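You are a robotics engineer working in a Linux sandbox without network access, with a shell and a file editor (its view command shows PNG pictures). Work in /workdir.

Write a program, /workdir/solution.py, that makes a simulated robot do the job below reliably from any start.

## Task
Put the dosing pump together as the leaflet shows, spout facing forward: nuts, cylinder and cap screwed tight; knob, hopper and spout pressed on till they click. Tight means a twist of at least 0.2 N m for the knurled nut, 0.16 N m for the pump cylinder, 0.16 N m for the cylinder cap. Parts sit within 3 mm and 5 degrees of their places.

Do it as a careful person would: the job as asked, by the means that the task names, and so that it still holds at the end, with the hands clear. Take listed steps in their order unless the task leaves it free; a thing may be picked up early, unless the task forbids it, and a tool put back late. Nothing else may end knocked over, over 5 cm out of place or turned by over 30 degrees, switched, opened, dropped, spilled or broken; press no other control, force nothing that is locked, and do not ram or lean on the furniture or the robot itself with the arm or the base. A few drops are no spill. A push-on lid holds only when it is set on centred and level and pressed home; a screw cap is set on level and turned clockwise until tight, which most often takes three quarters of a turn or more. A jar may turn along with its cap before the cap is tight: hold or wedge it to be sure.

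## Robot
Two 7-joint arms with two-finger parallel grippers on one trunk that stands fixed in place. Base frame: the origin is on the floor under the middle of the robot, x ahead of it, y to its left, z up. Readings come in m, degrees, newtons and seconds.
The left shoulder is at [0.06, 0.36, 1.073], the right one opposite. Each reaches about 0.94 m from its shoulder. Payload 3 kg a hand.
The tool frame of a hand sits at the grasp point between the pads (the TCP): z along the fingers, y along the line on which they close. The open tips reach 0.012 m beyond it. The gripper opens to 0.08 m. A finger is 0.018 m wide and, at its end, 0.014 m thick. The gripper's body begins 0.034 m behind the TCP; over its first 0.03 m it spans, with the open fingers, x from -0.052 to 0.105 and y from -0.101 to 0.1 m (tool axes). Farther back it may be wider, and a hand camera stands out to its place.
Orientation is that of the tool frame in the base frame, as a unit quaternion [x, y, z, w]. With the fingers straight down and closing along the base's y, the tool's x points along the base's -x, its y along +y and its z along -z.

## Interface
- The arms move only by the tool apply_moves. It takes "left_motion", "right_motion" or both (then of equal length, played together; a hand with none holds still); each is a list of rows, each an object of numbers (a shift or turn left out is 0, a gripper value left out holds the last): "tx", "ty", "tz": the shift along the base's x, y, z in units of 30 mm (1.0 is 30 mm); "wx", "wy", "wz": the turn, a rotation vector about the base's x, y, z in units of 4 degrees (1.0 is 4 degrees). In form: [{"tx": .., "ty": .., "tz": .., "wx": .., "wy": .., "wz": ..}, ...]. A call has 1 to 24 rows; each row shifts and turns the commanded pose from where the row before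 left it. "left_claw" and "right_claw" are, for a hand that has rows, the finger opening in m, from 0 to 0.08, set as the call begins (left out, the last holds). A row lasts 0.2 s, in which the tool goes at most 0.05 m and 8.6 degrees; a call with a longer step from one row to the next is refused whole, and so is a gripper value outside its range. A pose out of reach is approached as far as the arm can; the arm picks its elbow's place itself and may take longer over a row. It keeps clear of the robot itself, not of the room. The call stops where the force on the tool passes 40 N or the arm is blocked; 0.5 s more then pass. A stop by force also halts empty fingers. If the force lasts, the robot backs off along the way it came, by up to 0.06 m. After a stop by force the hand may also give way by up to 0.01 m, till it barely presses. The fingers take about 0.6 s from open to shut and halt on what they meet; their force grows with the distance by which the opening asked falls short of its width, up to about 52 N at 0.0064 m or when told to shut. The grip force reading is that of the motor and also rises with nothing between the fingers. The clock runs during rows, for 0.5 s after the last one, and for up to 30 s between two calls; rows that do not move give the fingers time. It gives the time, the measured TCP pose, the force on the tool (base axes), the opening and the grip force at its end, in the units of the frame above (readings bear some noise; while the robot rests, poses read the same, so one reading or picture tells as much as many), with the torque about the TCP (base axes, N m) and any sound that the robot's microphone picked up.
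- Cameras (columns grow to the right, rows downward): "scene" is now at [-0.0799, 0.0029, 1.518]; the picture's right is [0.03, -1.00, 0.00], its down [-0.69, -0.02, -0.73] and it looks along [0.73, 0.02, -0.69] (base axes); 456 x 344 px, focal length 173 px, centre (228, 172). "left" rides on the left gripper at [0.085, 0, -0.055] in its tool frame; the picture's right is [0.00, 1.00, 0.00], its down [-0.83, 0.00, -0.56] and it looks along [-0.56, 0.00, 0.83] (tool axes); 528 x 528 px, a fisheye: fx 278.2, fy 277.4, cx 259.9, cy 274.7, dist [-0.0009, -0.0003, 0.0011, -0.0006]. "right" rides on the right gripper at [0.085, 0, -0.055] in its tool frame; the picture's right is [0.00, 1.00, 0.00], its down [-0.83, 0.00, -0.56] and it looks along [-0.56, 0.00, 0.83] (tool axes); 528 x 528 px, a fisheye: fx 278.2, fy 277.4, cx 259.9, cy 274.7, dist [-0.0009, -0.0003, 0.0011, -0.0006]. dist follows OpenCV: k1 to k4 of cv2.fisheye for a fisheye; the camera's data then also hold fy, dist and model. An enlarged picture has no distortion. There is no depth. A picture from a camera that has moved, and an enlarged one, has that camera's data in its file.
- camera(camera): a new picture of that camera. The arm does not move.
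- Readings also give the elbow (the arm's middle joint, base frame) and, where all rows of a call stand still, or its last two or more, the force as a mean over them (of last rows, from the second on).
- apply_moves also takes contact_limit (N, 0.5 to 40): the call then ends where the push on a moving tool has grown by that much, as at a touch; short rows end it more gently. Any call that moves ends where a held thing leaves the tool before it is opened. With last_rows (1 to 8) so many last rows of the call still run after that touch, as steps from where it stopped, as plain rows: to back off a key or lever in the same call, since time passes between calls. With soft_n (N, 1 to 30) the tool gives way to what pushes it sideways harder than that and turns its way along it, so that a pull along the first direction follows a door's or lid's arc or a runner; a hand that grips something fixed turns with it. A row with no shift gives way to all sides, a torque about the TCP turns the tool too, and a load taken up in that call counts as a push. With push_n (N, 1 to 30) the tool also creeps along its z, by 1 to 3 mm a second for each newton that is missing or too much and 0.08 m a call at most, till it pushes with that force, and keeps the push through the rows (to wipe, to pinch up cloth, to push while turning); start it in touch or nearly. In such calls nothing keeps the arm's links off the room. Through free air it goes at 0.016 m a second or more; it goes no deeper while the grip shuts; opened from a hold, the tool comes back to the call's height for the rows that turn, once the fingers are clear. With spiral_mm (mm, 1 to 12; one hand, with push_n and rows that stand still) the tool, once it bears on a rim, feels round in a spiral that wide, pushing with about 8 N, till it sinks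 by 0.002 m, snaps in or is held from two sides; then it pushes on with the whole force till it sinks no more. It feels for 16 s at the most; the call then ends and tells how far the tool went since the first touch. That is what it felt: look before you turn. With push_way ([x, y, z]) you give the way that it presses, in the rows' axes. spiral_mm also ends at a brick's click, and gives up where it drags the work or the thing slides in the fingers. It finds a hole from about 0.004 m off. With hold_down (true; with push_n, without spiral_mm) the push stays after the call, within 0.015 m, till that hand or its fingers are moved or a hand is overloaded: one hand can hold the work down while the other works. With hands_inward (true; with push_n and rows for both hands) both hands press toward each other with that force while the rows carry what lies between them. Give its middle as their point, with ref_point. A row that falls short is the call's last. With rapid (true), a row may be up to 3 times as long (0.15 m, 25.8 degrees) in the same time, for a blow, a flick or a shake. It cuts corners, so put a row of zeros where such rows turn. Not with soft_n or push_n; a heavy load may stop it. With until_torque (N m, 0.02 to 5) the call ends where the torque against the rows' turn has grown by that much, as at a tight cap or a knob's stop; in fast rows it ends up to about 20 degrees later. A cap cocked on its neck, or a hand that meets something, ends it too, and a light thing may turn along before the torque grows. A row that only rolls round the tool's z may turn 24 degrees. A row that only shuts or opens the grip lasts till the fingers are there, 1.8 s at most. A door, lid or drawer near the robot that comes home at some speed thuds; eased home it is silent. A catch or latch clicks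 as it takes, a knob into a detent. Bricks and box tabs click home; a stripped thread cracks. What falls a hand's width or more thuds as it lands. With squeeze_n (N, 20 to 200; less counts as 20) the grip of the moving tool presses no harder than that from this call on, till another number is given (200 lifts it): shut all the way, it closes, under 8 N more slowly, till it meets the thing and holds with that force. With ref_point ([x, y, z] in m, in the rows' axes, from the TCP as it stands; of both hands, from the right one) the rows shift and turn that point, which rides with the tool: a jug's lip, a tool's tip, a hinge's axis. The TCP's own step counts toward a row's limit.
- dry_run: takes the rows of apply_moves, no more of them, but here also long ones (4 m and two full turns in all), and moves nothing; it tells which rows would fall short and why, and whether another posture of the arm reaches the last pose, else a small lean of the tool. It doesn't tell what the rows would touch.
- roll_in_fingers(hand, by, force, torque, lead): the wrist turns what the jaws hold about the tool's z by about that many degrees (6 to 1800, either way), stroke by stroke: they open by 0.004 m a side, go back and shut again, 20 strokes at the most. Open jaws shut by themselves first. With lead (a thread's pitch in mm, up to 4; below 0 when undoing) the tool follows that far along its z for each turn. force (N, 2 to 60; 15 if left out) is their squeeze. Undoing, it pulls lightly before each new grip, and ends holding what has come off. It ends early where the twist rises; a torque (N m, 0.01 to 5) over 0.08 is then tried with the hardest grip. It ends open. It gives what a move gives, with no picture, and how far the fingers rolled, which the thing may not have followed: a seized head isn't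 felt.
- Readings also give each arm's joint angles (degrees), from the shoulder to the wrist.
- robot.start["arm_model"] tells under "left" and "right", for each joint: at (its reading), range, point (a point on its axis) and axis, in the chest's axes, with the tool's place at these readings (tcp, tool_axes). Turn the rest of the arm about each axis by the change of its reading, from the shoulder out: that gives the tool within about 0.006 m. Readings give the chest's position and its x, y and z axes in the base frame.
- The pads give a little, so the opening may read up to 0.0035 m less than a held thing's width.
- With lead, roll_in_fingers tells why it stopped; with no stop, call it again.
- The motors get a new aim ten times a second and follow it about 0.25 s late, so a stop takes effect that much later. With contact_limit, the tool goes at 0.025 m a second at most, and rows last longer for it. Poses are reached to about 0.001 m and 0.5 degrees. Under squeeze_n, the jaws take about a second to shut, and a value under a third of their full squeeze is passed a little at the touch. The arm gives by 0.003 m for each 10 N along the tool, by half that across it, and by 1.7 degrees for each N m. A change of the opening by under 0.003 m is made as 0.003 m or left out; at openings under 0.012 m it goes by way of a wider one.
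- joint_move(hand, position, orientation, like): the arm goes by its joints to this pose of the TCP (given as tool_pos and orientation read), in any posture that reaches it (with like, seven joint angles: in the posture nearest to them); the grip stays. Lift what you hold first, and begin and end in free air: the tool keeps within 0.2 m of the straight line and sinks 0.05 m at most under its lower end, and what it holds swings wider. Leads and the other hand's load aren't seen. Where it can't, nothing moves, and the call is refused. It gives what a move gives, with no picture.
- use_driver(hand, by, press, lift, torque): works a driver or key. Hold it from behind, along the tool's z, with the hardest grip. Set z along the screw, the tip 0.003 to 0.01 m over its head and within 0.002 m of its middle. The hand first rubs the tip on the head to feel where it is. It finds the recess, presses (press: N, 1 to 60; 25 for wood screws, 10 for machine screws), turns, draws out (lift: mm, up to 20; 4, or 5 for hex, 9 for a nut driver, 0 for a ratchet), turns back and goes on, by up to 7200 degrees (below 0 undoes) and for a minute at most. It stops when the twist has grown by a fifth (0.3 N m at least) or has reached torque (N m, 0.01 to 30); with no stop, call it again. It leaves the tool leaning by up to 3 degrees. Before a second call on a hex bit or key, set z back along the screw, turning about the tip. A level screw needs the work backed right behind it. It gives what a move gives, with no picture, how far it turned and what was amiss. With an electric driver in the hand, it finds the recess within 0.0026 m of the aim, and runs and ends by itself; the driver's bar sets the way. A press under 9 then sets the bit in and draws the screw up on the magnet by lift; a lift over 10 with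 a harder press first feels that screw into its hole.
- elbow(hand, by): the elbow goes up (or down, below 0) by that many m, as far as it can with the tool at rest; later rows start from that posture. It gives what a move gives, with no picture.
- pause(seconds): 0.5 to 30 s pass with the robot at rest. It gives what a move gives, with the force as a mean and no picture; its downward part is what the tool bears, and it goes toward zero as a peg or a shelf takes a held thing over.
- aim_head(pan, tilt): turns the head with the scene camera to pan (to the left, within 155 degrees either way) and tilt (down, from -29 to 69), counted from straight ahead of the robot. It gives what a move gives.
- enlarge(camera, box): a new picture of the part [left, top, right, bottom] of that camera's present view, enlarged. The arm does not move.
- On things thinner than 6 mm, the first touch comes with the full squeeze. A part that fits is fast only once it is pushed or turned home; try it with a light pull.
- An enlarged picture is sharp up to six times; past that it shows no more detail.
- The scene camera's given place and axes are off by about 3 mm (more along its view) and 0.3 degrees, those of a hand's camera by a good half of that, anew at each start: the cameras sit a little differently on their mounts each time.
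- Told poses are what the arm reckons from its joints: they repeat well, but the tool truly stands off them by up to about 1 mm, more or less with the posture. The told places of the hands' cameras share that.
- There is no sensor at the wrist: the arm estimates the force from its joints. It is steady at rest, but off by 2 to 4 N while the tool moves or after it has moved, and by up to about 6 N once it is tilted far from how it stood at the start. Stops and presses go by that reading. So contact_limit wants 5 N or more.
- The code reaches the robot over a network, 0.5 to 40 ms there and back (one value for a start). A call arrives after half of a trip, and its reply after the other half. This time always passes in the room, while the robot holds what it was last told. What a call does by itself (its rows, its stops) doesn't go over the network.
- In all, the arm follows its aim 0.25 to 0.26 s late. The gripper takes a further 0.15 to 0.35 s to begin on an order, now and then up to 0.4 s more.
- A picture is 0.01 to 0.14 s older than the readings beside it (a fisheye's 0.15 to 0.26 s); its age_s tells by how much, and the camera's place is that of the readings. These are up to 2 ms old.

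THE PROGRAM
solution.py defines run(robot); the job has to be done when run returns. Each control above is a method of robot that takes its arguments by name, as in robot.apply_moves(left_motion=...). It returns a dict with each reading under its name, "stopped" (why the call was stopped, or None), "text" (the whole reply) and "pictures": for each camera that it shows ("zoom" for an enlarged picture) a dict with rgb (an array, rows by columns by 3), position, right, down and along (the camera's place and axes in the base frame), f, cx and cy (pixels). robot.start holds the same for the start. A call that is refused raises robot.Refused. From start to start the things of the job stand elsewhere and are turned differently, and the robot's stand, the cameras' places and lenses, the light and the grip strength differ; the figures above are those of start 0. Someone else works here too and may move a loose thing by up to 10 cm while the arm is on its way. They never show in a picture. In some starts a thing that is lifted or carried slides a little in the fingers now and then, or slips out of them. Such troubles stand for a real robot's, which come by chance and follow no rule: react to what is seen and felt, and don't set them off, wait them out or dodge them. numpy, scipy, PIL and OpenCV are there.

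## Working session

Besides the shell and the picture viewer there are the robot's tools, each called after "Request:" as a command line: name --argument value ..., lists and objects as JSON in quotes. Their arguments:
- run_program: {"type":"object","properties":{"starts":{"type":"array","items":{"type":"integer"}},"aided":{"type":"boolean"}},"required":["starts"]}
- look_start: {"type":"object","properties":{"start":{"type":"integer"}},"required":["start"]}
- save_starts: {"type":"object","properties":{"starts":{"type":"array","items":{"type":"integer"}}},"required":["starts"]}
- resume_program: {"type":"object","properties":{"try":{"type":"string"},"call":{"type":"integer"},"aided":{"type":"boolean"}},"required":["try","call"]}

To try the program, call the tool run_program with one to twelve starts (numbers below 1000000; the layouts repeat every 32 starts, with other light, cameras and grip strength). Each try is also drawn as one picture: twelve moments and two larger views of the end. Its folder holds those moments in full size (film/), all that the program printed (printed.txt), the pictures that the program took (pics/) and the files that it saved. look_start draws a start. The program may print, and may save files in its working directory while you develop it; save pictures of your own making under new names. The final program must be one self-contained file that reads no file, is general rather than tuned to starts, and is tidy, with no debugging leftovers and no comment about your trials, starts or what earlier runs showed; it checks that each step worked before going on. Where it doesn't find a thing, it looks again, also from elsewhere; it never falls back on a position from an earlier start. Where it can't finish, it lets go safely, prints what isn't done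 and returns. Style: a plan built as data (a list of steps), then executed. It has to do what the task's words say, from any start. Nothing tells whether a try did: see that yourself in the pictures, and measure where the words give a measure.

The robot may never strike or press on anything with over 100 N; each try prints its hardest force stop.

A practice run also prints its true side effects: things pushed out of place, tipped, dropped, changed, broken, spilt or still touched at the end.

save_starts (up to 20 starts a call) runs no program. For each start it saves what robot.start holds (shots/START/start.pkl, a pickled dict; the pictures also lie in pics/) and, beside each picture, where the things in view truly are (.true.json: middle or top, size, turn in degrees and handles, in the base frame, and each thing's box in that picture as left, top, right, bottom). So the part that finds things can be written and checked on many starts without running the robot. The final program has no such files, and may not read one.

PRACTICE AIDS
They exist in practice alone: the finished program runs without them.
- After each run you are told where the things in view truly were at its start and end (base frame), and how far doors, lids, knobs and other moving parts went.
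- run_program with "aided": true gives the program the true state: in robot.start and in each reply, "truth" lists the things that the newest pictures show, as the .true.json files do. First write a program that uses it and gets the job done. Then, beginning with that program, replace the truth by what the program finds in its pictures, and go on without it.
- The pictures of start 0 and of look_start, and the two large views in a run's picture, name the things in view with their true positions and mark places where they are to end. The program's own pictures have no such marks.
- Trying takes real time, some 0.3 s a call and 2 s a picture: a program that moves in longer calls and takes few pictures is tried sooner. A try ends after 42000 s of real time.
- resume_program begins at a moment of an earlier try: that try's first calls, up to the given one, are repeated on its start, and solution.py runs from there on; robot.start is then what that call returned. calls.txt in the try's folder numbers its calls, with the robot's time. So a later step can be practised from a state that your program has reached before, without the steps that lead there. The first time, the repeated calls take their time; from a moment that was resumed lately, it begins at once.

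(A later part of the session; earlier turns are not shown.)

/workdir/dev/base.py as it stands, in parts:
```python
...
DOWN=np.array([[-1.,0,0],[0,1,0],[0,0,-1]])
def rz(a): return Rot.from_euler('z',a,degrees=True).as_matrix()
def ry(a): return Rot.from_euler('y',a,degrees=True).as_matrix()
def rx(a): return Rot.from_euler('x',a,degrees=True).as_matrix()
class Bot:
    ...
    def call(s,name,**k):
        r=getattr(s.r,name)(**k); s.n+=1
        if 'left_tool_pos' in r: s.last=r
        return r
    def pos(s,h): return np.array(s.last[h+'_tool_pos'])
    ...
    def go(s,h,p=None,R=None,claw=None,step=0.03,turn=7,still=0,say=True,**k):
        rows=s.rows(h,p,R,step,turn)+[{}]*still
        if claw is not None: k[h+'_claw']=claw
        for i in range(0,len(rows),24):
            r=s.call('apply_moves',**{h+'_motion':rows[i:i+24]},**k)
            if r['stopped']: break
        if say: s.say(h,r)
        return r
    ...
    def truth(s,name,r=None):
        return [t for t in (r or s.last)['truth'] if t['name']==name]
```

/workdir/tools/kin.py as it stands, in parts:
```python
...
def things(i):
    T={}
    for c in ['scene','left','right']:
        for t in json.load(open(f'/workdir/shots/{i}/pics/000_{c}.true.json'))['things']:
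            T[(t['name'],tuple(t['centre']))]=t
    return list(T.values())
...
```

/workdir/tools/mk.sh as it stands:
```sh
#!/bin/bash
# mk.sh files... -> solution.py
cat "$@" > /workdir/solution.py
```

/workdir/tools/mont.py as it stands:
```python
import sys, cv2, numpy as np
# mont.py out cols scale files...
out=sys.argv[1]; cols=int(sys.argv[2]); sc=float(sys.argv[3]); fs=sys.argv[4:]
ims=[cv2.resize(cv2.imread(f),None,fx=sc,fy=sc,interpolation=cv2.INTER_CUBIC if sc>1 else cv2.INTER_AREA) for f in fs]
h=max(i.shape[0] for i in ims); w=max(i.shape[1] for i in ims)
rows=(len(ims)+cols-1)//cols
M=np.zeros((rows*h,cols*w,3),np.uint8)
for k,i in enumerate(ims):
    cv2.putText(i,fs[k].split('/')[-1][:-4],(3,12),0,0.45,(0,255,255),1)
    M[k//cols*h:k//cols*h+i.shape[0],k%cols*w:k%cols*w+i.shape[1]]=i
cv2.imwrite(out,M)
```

View /tmp/m.png

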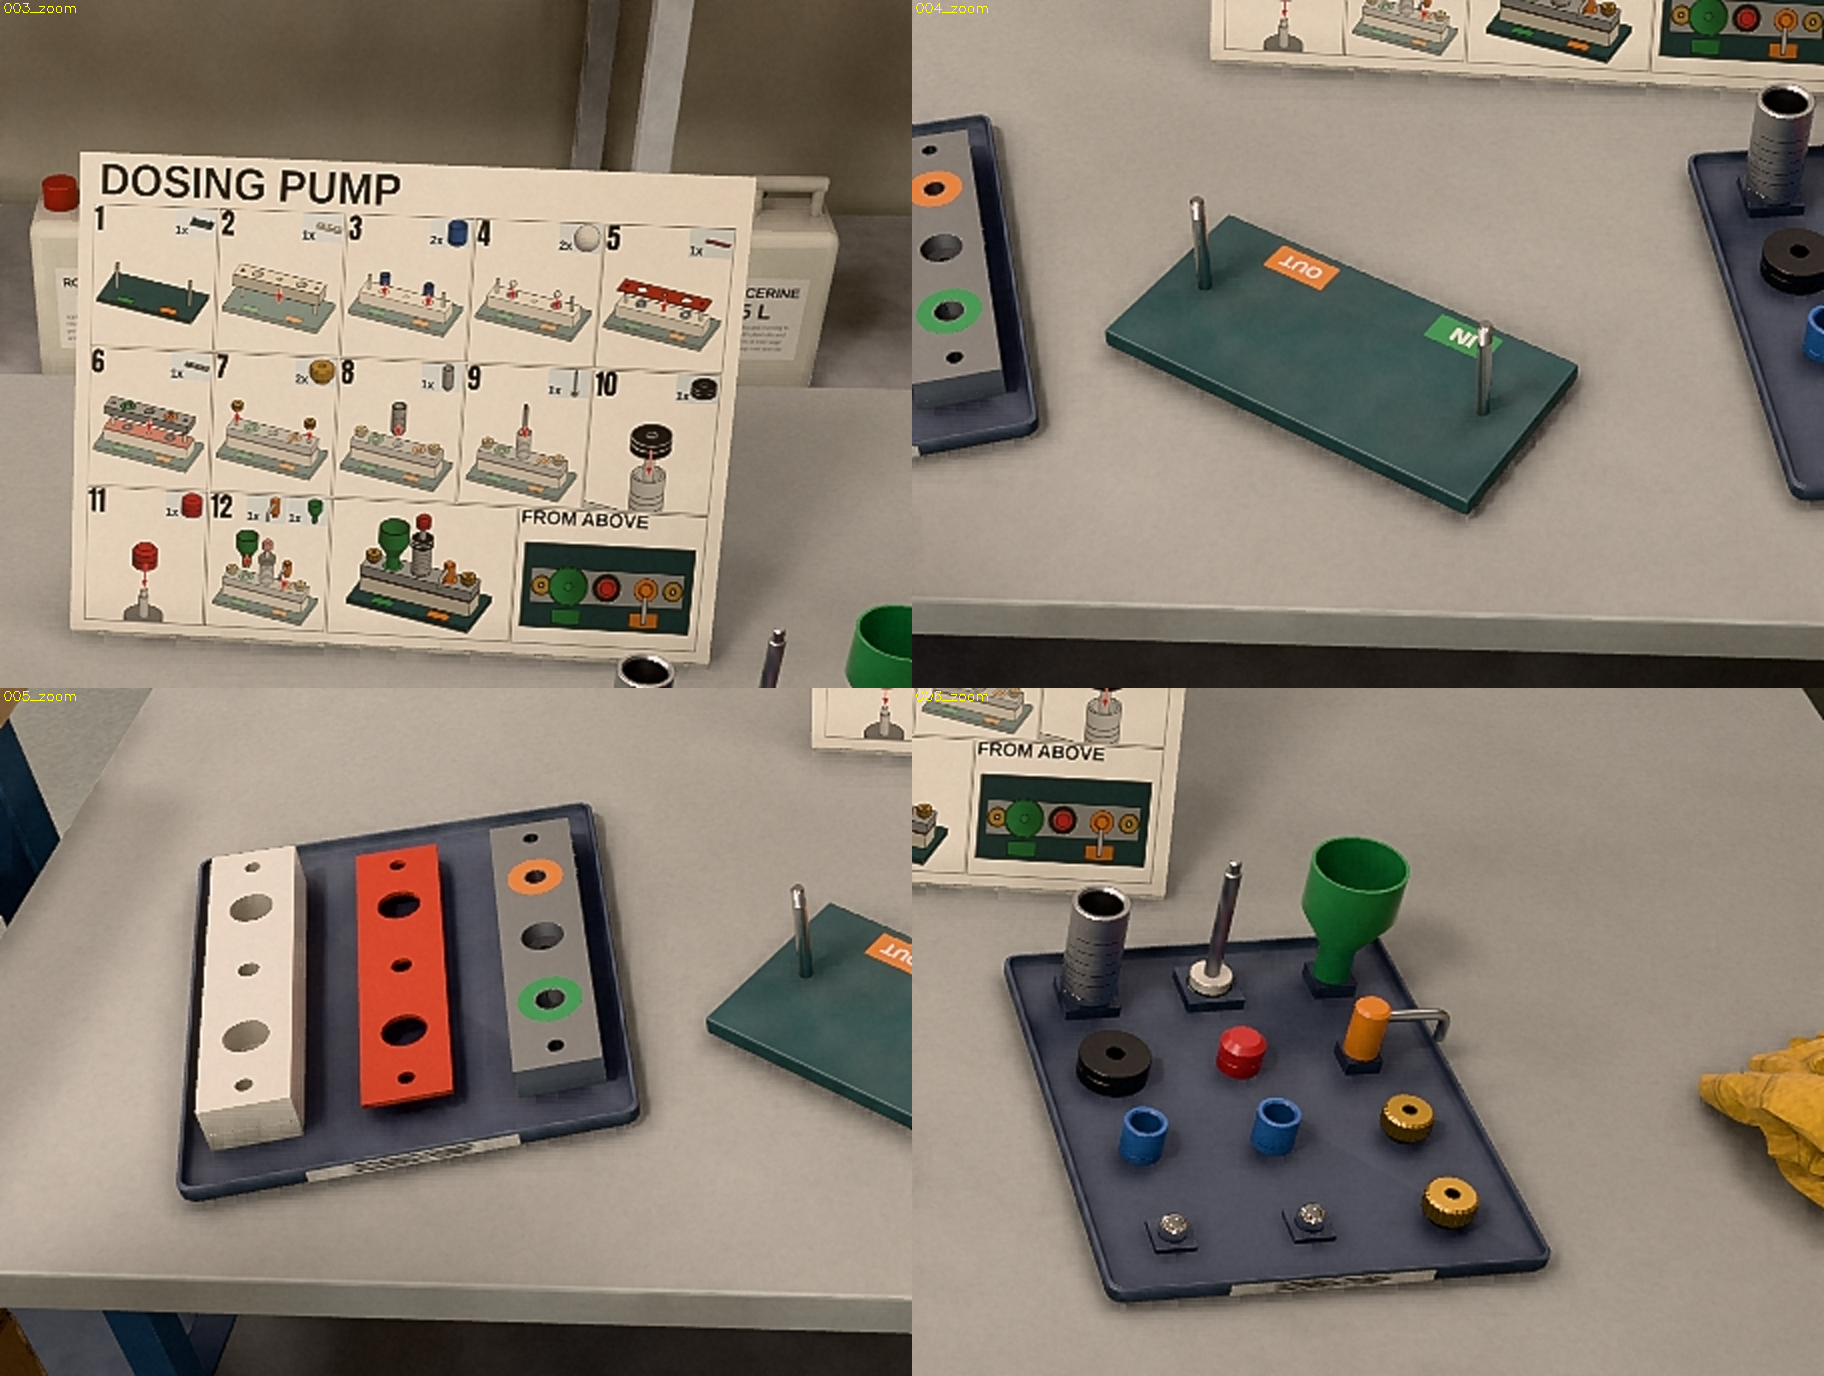

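View /tmp/m2.png

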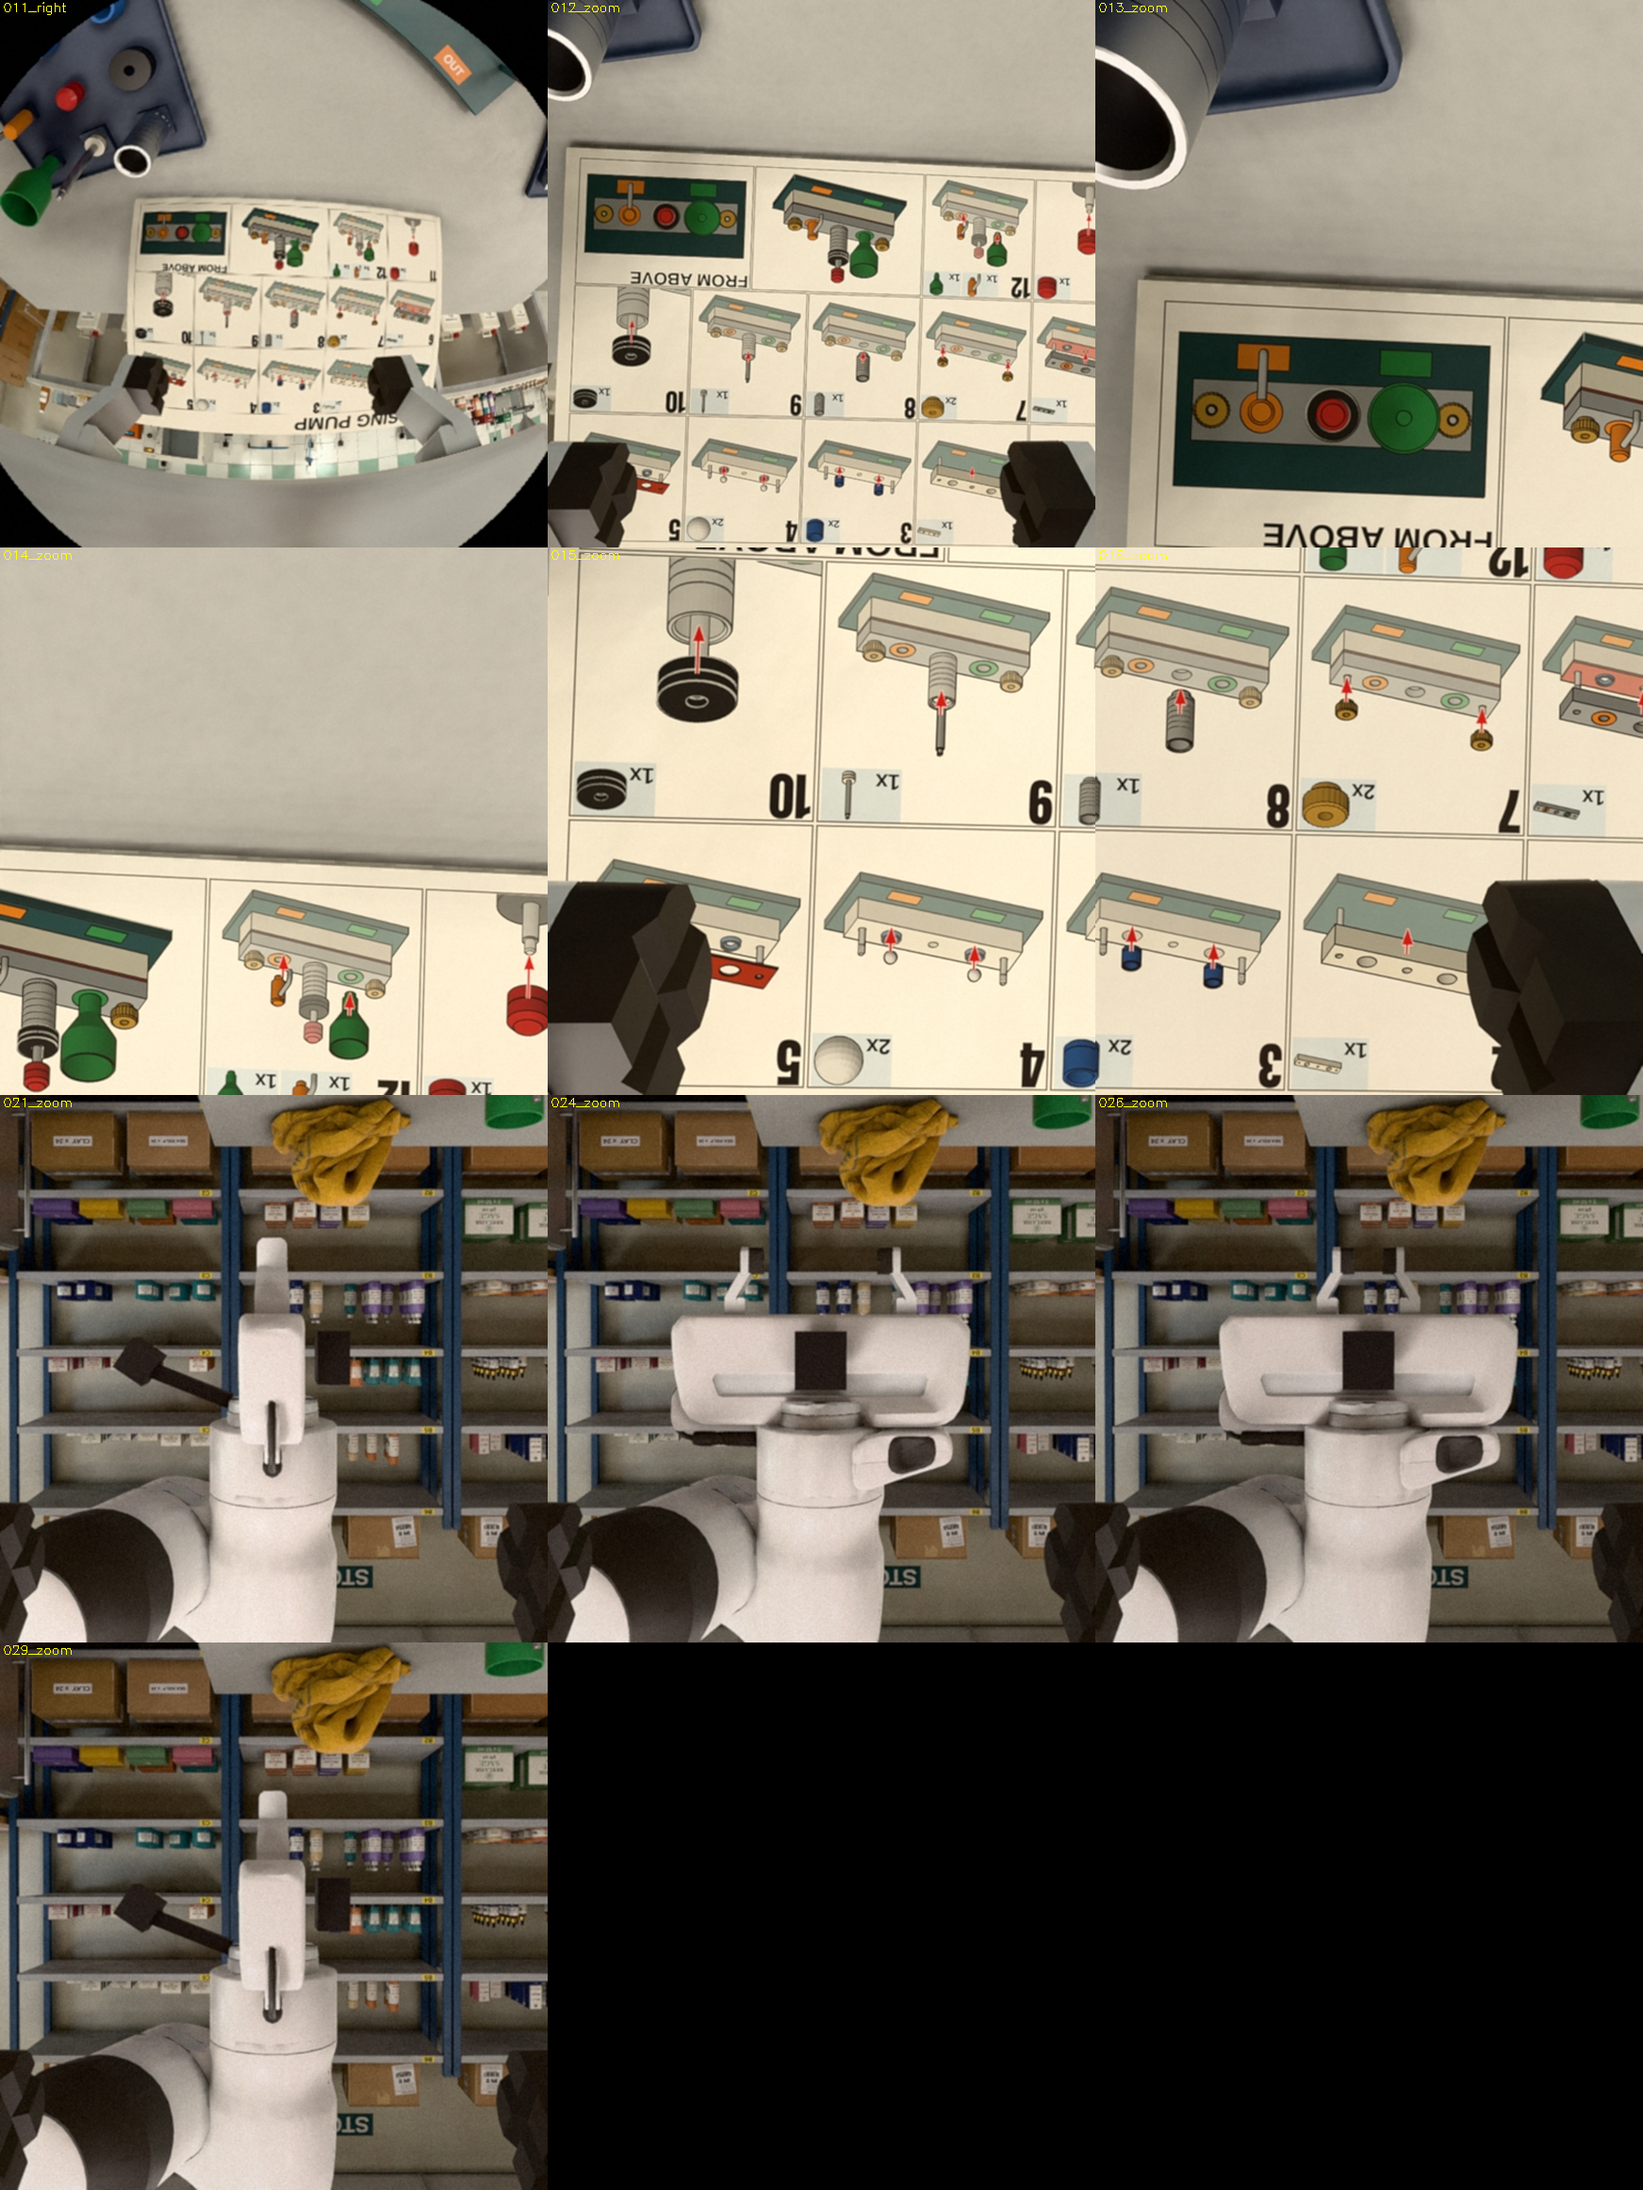

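```bash
cd /workdir
cat > dev/e2.py <<'E'
CAM=np.array([.085,0,-.055])
def topview(b,h,p,dist,yaw=0):
    R=rz(yaw)@ry(34.3)@DOWN
    b.go(h,np.array(p)+[0,0,dist]-R@CAM,R,still=1)
def run(robot):
    b=Bot(robot)
    b.go('right',[.5,-.35,1.0])
    R=rz(16)@DOWN
    for n in ['valve block','pump gasket','valve cover']:
        t=b.truth(n,robot.start)[0]
        c=np.array(t['centre'])
        b.go('left',[c[0],c[1],1.0]-R@CAM*[1,1,1]-[0.06,0.017,0],R,still=1)
        b.call('enlarge',camera='left',box=[110,40,410,340])
    t=b.truth('pump stand',robot.start)[0]; c=np.array(t['centre'])
    R=rz(-30)@DOWN
    b.go('left',[c[0],c[1],1.03]-R@CAM-rz(-30)@[0.08,0,0],R,still=1)
    b.call('enlarge',camera='left',box=[110,40,410,340])
    b.call('enlarge',camera='left',box=[100,320,200,420])
    u=rz(60)@[1,0,0]
    s=c+0.092*u
    b.go('left',[s[0],s[1],.85],R,claw=.04)
    b.call('camera',camera='left')
    b.go('left',[s[0],s[1],.795],R,contact_limit=8)
    b.go('left',claw=0,still=5)
    b.call('camera',camera='left')
    b.go('left',b.pos('left')+[0,0,.01],contact_limit=25,still=3)
    print(b.truth('pump stand'))
    b.go('left',b.pos('left')+[0,0,.02],contact_limit=25,still=3)
    b.call('enlarge',camera='scene',box=[185,145,265,205])
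    print(b.truth('pump stand'))
    b.go('left',b.pos('left')+[0,0,-.03],contact_limit=25,still=3)
    print(b.truth('pump stand'))
    b.go('left',b.pos('left')+[0.02,0,0],contact_limit=25,still=3)
    print(b.truth('pump stand'))
    b.go('left',None,rz(-10)@DOWN,turn=2,still=3)
    print(b.truth('pump stand'))
    b.go('left',claw=0.04,still=5)
    b.go('left',b.pos('left')+[0,0,.1])
E
tools/mk.sh dev/base.py dev/e2.py
```

```text
(no output)
```

Request:
run_program --starts '[0]' --aided true

```text
start 0: the program ran to its end; ended at 32 s after 23 calls; force stops 0; side effects: none; picture: runs/005_start0/film.png
truly, at the start (base frame, m): pump stand middle [0.694, 0.069, 0.78], turned 60.0 degrees; valve block middle [0.712, 0.459, 0.76], turned 16.0 degrees; pump gasket middle [0.734, 0.382, 0.758], turned 16.0 degrees; valve cover middle [0.757, 0.304, 0.755], turned 16.0 degrees; valve seat middle [0.71, -0.204, 0.757], turned -82.0 degrees; valve ball middle [0.645, -0.212, 0.753], turned -82.0 degrees; valve seat middle [0.72, -0.279, 0.757], turned -82.0 degrees; valve ball middle [0.655, -0.288, 0.753], turned -82.0 degrees; pump piston middle [0.851, -0.261, 0.795], turned -82.0 degrees; knurled nut middle [0.665, -0.363, 0.754], turned -82.0 degrees; knurled nut middle [0.73, -0.354, 0.754], turned -82.0 degrees; pump cylinder middle [0.841, -0.186, 0.783], turned -82.0 degrees; cylinder cap middle [0.775, -0.195, 0.753], turned -82.0 degrees; piston knob middle [0.785, -0.27, 0.756], turned -82.0 degrees; pump hopper middle [0.861, -0.337, 0.791], turned -82.0 degrees; pump spout middle [0.793, -0.361, 0.767], turned 8.0 degrees
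truly, at the end (base frame, m): pump stand middle [0.707, 0.07, 0.78], turned 55.0 degrees; valve block middle [0.712, 0.459, 0.76], turned 16.0 degrees; pump gasket middle [0.734, 0.382, 0.758], turned 16.0 degrees; valve cover middle [0.757, 0.304, 0.755], turned 16.0 degrees; valve seat middle [0.71, -0.204, 0.757], turned -82.0 degrees; valve ball middle [0.645, -0.212, 0.753], turned -82.0 degrees; valve seat middle [0.72, -0.279, 0.757], turned -82.0 degrees; valve ball middle [0.655, -0.288, 0.753], turned -82.0 degrees; pump piston middle [0.851, -0.261, 0.795], turned -82.0 degrees; knurled nut middle [0.665, -0.363, 0.754], turned -82.0 degrees; knurled nut middle [0.73, -0.354, 0.754], turned -82.0 degrees; pump cylinder middle [0.841, -0.186, 0.783], turned -82.0 degrees; cylinder cap middle [0.775, -0.195, 0.753], turned -82.0 degrees; piston knob middle [0.785, -0.27, 0.756], turned -82.0 degrees; pump hopper middle [0.861, -0.337, 0.791], turned -82.0 degrees; pump spout middle [0.793, -0.361, 0.767], turned 8.0 degrees
 0.33, 0.1] w 0.08 0.1 q [19.9, 32.7, 6.0, 86.1, -3.4, 61.6, -3.1] None []
11 left t 12.0 p [0.7401, 0.1489, 0.8503] z [ 0.004 -0.001 -1.   ] F [-0.8, -1.8, -0.9] T [0.36, 0.08, -0.12] w 0.04 0.1 q [13.8, 43.9, 4.2, 86.7, -3.8, 49.3, -11.0] None []
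13 left t 14.7 p [0.7402, 0.1489, 0.7947] z [ 0.004 -0.001 -1.   ] F [-0.1, 0.1, 1.0] T [0.23, 0.14, 0.18] w 0.04 0.0 q [14.0, 49.7, 3.9, 85.5, -4.2, 44.8, -10.7] None []
14 left t 16.9 p [0.7406, 0.1496, 0.7948] z [ 0.003 -0.003 -1.   ] F [1.3, 1.3, 0.4] T [0.39, 0.08, 0.23] w 0.008 52.2 q [14.1, 49.7, 3.8, 85.5, -4.1, 44.8, -10.3] None []
16 left t 18.4 p [0.738, 0.1504, 0.7958] z [-0.003  0.005 -1.   ] F [3.9, 0.7, -13.8] T [0.68, 0.22, 0.21] w 0.008 51.9 q [14.2, 49.2, 3.7, 86.0, -4.3, 45.2, -10.2] None []
[{'name': 'pump stand', 'centre': [0.693, 0.069, 0.78], 'size': [0.24, 0.12, 0.079], 'yaw': 60.0, 'tilt': 0, 'foot_top_z': [0.74, 0.821]}]
17 left t 20.4 p [0.7393, 0.1478, 0.8226] z [ 0.012  0.03  -0.999] F [-1.1, -3.8, -19.9] T [1.12, -0.03, 0.0] w 0.0096 52.2 q [15.2, 46.4, 3.0, 86.7, -5.5, 46.9, -9.3] None []
[{'name': 'pump stand', 'centre': [0.694, 0.069, 0.795], 'size': [0.24, 0.12, 0.079], 'yaw': 60.0, 'tilt': 8, 'foot_top_z': [0.739, 0.85]}]
19 left t 22.8 p [0.7422, 0.1521, 0.7983] z [ 0.006  0.007 -1.   ] F [2.2, 3.4, -13.5] T [0.47, -0.1, 0.15] w 0.008 52.1 q [14.1, 49.3, 3.6, 85.5, -4.5, 45.1, -10.2] None []
[{'name': 'pump stand', 'centre': [0.696, 0.072, 0.781], 'size': [0.24, 0.12, 0.079], 'yaw': 60.0, 'tilt': 1, 'foot_top_z': [0.74, 0.822]}]
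20 left t 24.7 p [0.7586, 0.1465, 0.7956] z [-0.002  0.001 -1.   ] F [-3.3, -5.0, -16.1] T [0.33, 0.24, -0.1] w 0.008 52.0 q [14.0, 53.0, 3.9, 79.0, -4.2, 48.3, -11.2] None []
[{'name': 'pump stand', 'centre': [0.706, 0.07, 0.78], 'size': [0.24, 0.12, 0.079], 'yaw': 55.0, 'tilt': 0, 'foot_top_z': [0.74, 0.819]}]
21 left t 28.0 p [0.7594, 0.1462, 0.7959] z [-0.004  0.    -1.   ] F [-3.0, -2.4, -15.8] T [0.24, 0.23, -0.17] w 0.008 51.9 q [16.7, 53.0, 0.4, 78.7, -0.4, 48.4, 6.9] None []
[{'name': 'pump stand', 'centre': [0.707, 0.07, 0.78], 'size': [0.24, 0.12, 0.079], 'yaw': 55.0, 'tilt': 0, 'foot_top_z': [0.74, 0.819]}]
22 left t 30.8 p [0.7593, 0.1465, 0.7961] z [-0.002 -0.002 -1.   ] F [0.8, -1.4, 0.4] T [0.24, 0.28, 0.01] w 0.04 0.1 q [16.6, 53.0, 0.4, 78.7, -0.4, 48.4, 6.8] None []
23 left t 32.3 p [0.7603, 0.1487, 0.8953] z [-0.002 -0.002 -1.   ] F [1.6, -0.8, 0.0] T [0.26, 0.26, -0.19] w 0.04 0.1 q [16.4, 43.6, 0.5, 79.8, -0.3, 56.7, 7.1] None []
```

```bash
cd /workdir; ls runs/005_start0/pics/*.png | xargs -n1 basename | tr '\n' ' '; python3 tools/mont.py /tmp/m.png 4 0.8 $(ls runs/005_start0/pics/*.png | grep -v 000_); cat runs/005_start0/pics/004_zoom.json
```

```text
000_left.png 000_right.png 000_scene.png 003_zoom.png 006_zoom.png 008_zoom.png 010_zoom.png 011_zoom.png 014_left.png 017_left.png 021_zoom.png cat: runs/005_start0/pics/004_zoom.json: No such file or directory
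```

View /tmp/m.png

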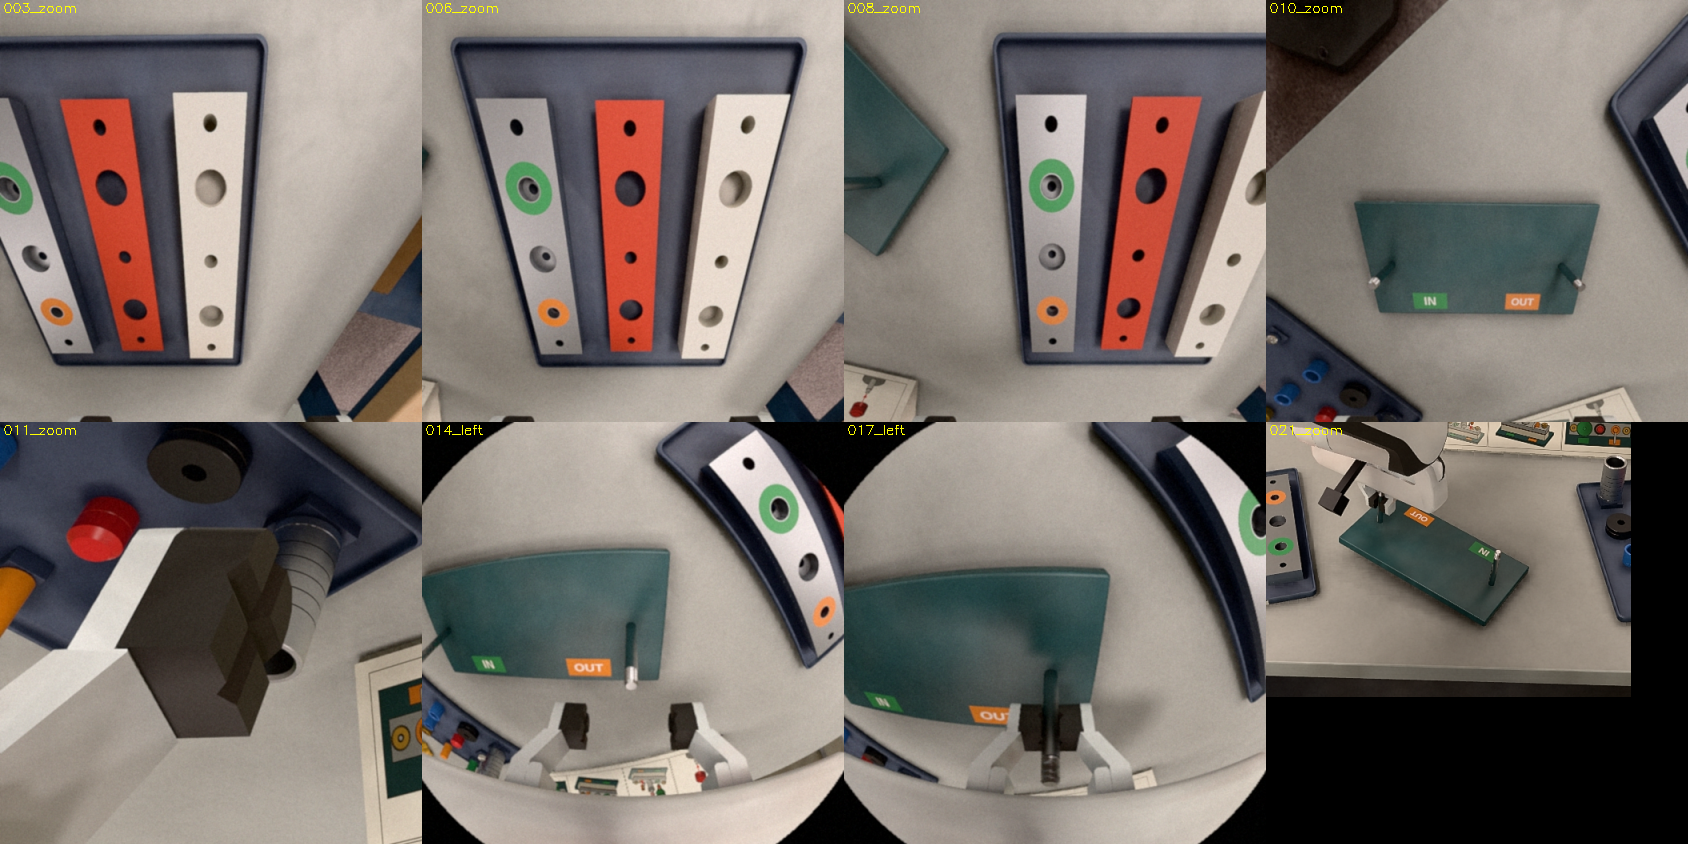

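```bash
cd /workdir; cat > tools/cam.py <<'E'
import json, numpy as np, cv2
def load(path):
    d=json.load(open(path[:-4]+'.json'))
    for k in ('position','right','down','along'): d[k]=np.array(d[k])
    d['rgb']=cv2.imread(path)[:,:,::-1].copy()
    return d
def project(pic,P):
    d=np.asarray(P,float)-pic['position']
    x,y,z=d@pic['right'],d@pic['down'],d@pic['along']
    if pic.get('model')=='fisheye':
        r=np.hypot(x,y)+1e-12; th=np.arctan2(r,z); k=pic['dist']
        s=th*(1+k[0]*th**2+k[1]*th**4+k[2]*th**6+k[3]*th**8)/r
    else: s=1/np.maximum(z,1e-6)
    return np.stack([pic['cx']+pic['f']*x*s,pic['cy']+pic.get('fy',pic['f'])*y*s],-1)
def plane(pic,o,u,v,nu,nv,res):
    a=(np.arange(nu)-(nu-1)/2)*res; b=(np.arange(nv)-(nv-1)/2)*res
    P=np.array(o)+a[None,:,None]*np.array(u)+b[:,None,None]*np.array(v)
    uv=project(pic,P).astype(np.float32)-.5
    return cv2.remap(pic['rgb'],uv[...,0],uv[...,1],cv2.INTER_LINEAR)
E
cat runs/005_start0/pics/003_zoom.json; echo
cat > /tmp/a.py <<'E'
import sys; sys.path.insert(0,'/workdir/tools')
from cam import *; from kin import *
a=np.radians(16);u=np.array([np.cos(a),np.sin(a),0]);v=np.array([np.sin(a),-np.cos(a),0])
out=[]
for f,c in (('003',[.712,.459,.775]),('006',[.734,.382,.76]),('008',[.757,.304,.765])):
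    p=load(f'/workdir/runs/005_start0/pics/{f}_zoom.png')
    im=plane(p,c,u,v,1200,300,.0002)
    for x in range(0,1200,50): cv2.line(im,(x,0),(x,12 if x%100 else 24),(255,255,0),1)
    out.append(im)
    g=im.astype(float)
    prof=g[145:155].mean(0); gr=np.abs(np.gradient(prof,axis=0)).sum(1)
    from scipy.signal import find_peaks
    pk,_=find_peaks(gr,height=6,distance=6); print(f,((pk-599.5)*.2).round(1))
cv2.imwrite('/tmp/m.png',np.vstack(out)[:,:,::-1])
tiles=[]
for i in range(32):
    s=pickle.load(open(f'/workdir/shots/{i}/start.pkl','rb'))
    ims=[plane(s['pictures'][c],[.75,.08,.745],[0,-1,0],[-1,0,0],400,200,.003) for c in ('left','right')]
    ym=(s['left_tool_pos'][1]+s['right_tool_pos'][1])/2
    k=int(200-(ym-.08)/.003)
    im=np.hstack([ims[0][:,:k],ims[1][:,k:]])
    for sy in (.36,-.36): cv2.circle(im,(int(200-(sy-.08)/.003),int(100+(.75-.06)/.003)),int(.8/.003),(255,255,0),1)
    cv2.line(im,(0,150),(20,150),(255,0,0),1)
    cv2.putText(im,str(i),(3,14),0,.5,(255,255,0),2)
    tiles.append(im)
cv2.imwrite('/tmp/m2.png',np.vstack([np.hstack(tiles[r*4:r*4+4]) for r in range(8)])[:,:,::-1])
E
python3 /tmp/a.py
```

```text
{"position": [0.6512, 0.4438, 0.9987], "right": [-0.274, 0.9617, -0.0068], "down": [0.7933, 0.2301, 0.5636], "along": [0.5435, 0.1491, -0.826], "f": 312.6, "cx": 263.6, "cy": 429.2, "age_s": 0.23}
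003 [-1.123e+02 -1.055e+02 -9.510e+01 -9.370e+01 -9.250e+01 -9.130e+01
 -8.570e+01 -6.450e+01 -6.010e+01 -5.730e+01 -4.730e+01 -4.450e+01
 -4.190e+01 -4.010e+01 -3.300e+00 -1.700e+00  1.000e-01  8.100e+00
  4.490e+01  6.870e+01  6.990e+01  8.950e+01  9.090e+01  9.210e+01
  9.830e+01  9.970e+01  1.105e+02  1.197e+02]
006 [-113.3 -105.3  -94.3  -85.9  -64.3  -60.1  -58.5  -39.7   -2.3    6.3
    8.1   46.1   66.7   69.3   70.7   90.9   92.5   98.5   99.9  101.3
  110.1  111.3  112.7]
008 [-117.1 -105.5  -94.3  -85.9  -70.1  -61.5  -59.9  -57.9  -55.7  -49.3
  -44.3  -43.1  -33.7   -9.5   -7.5   -6.1   -2.7    1.7    3.1    9.3
   12.3   15.1   42.3   52.7   53.9   55.5   59.5   64.1   65.3   73.7
   74.9   91.5   92.7   98.9  100.1  101.5  111.7]
```

View /tmp/m.png

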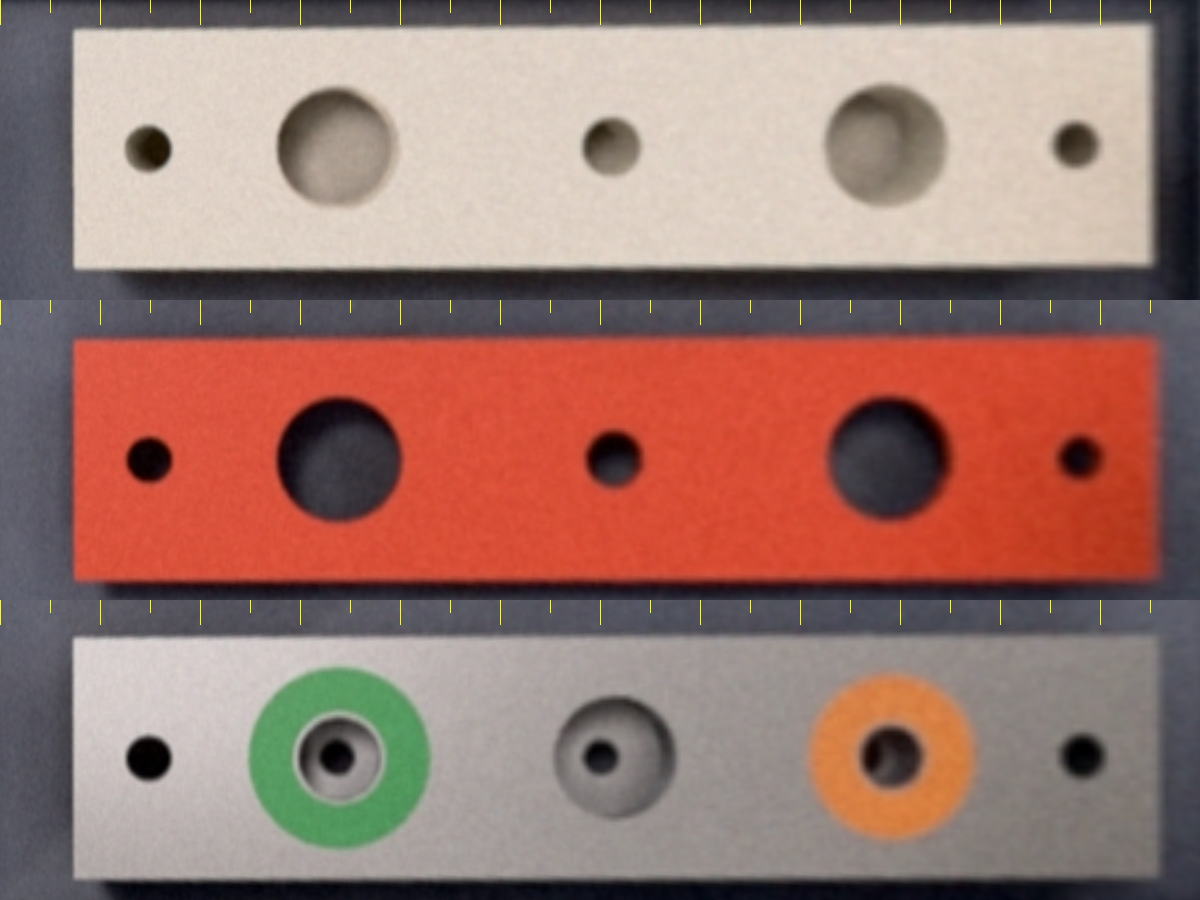

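View /tmp/m2.png

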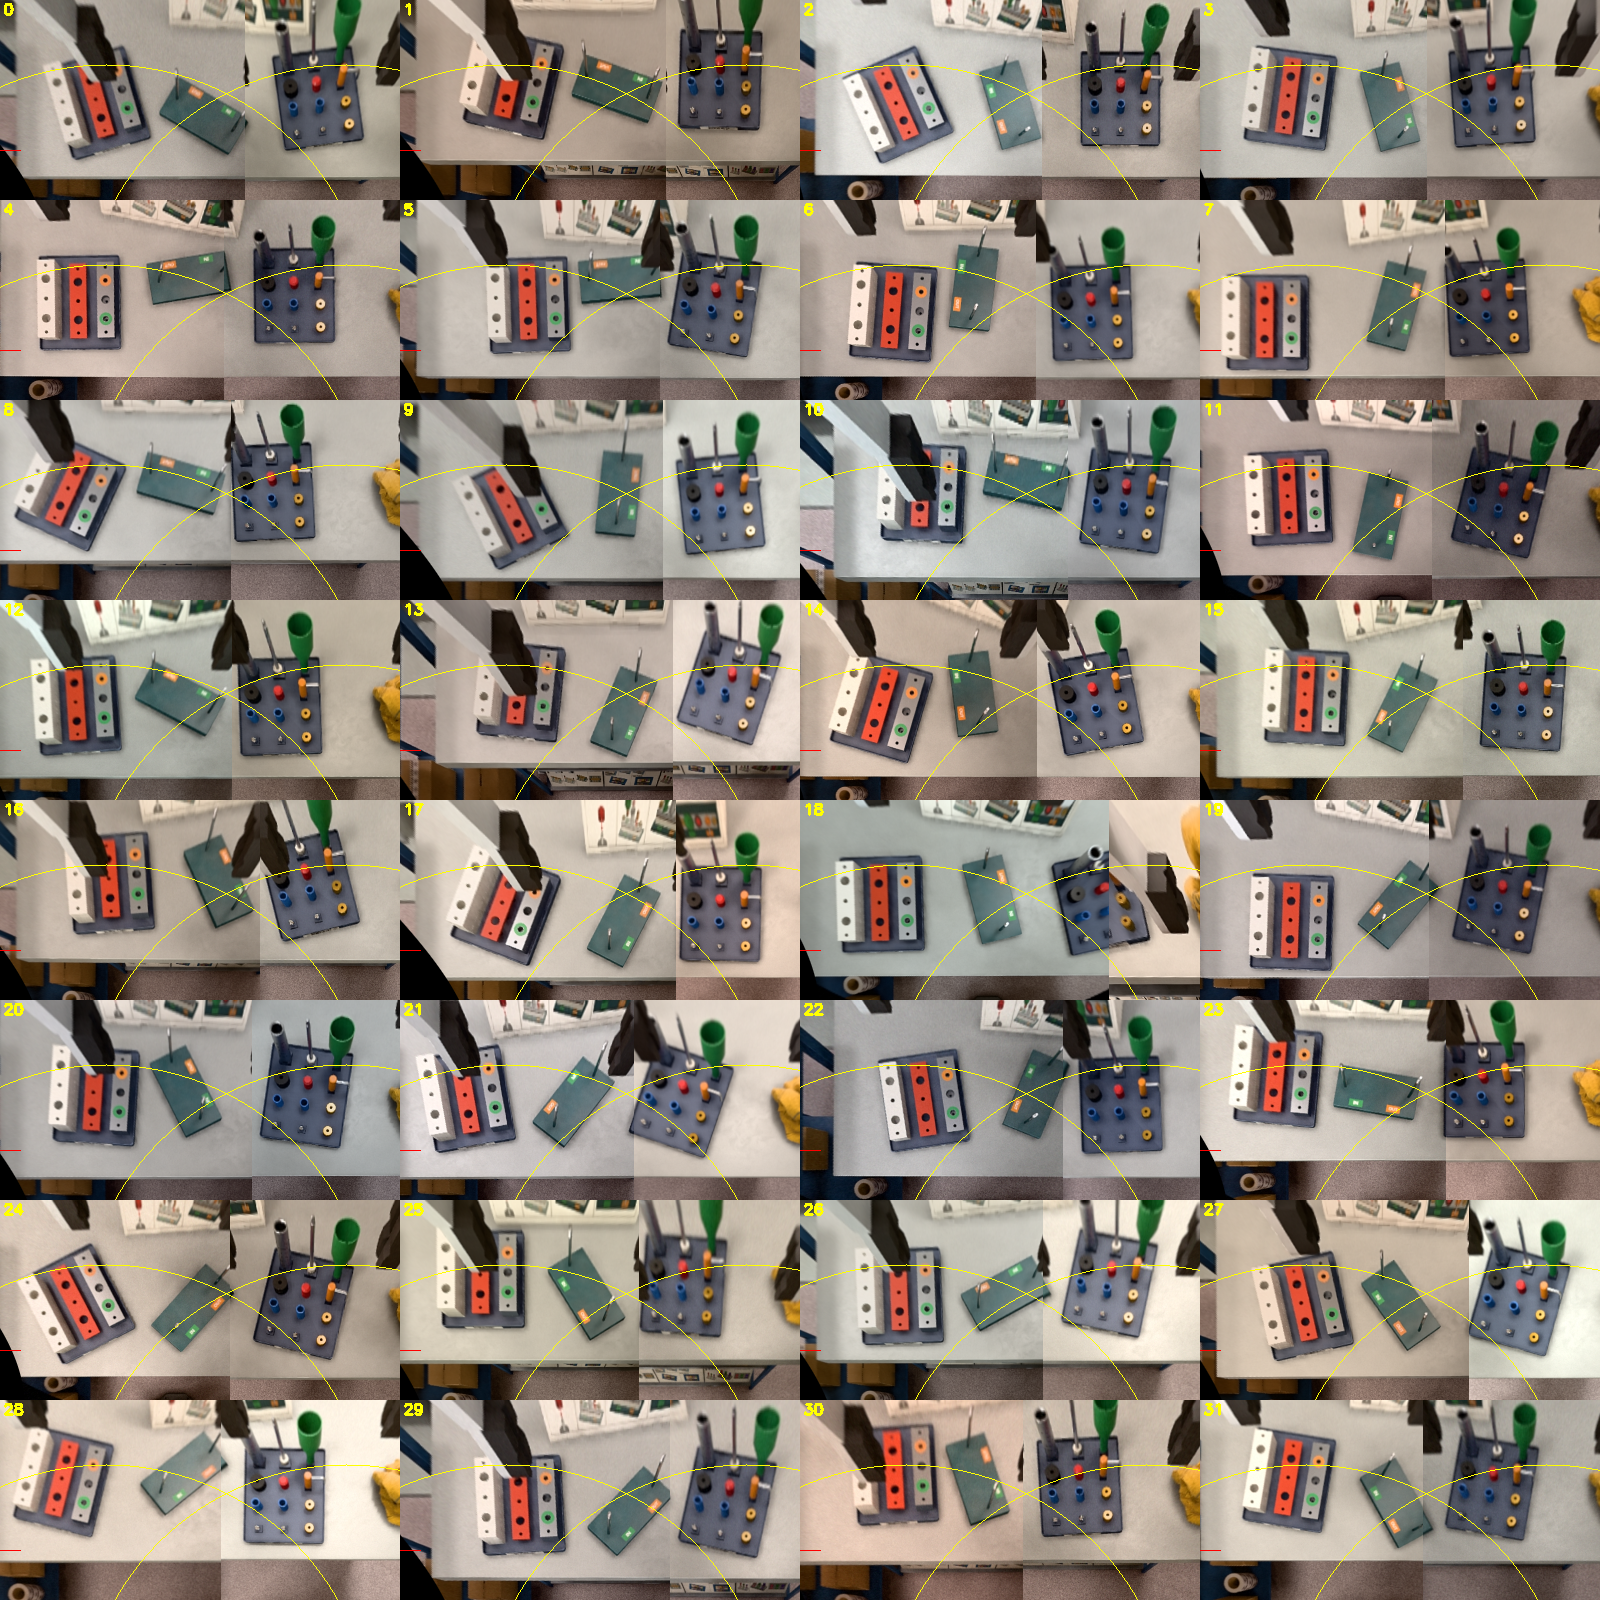

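```bash
cd /workdir
cat > dev/e3.py <<'E'
CAM=np.array([.085,0,-.055])
def run(robot):
    b=Bot(robot)
    RL=rz(-90)@ry(-55.7)@DOWN
    b.go('left',np.array([.62,.07,.98])-RL@CAM,RL,say=False)
    for n,z,w in [('valve ball',.760,.04),('valve seat',.770,.045),('knurled nut',.761,.05),('pump cylinder',.818,.055),('pump piston',.832,.04),('cylinder cap',.761,.06),('pump hopper',.835,.075),('piston knob',.766,.05),('pump spout',.786,.04)]:
        t=b.truth(n,robot.start)[0]; c=np.array(t['centre'])
        R=rz(8 if n!='pump spout' else 98)@DOWN
        b.go('right',[c[0],c[1],.93],R,claw=w,say=False)
        b.go('right',[c[0],c[1],z+.02],R,say=False)
        b.go('right',[c[0],c[1],z],R,contact_limit=8,say=False)
        b.go('right',claw=0,still=0,squeeze_n=30); p0=b.pos('right')
        b.go('right',[c[0],c[1],.93],R,say=False)
        b.go('right',[.62,-.13,.98+z-c[2]],rz(0)@DOWN)
        b.call('enlarge',camera='right',box=[150,240,370,460])
        s=90 if t['size'][2]>.05 or 'spout' in n else 45
        b.call('enlarge',camera='left',box=[260-s,275-s,260+s,275+s])
        b.go('right',[.62,-.13,.98+(z-c[2])*.6],rx(50)@DOWN,say=False)
        b.call('enlarge',camera='left',box=[260-s,275-s,260+s,275+s])
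        b.go('right',[c[0],c[1],.94],R,say=False)
        b.go('right',p0+[0,0,.02],R,say=False)
        b.go('right',p0,R,contact_limit=8,say=False)
        b.go('right',claw=w,still=0,say=False)
        b.go('right',[c[0],c[1],.93],R,say=False)
E
tools/mk.sh dev/base.py dev/e3.py
```

```text
(no output)
```

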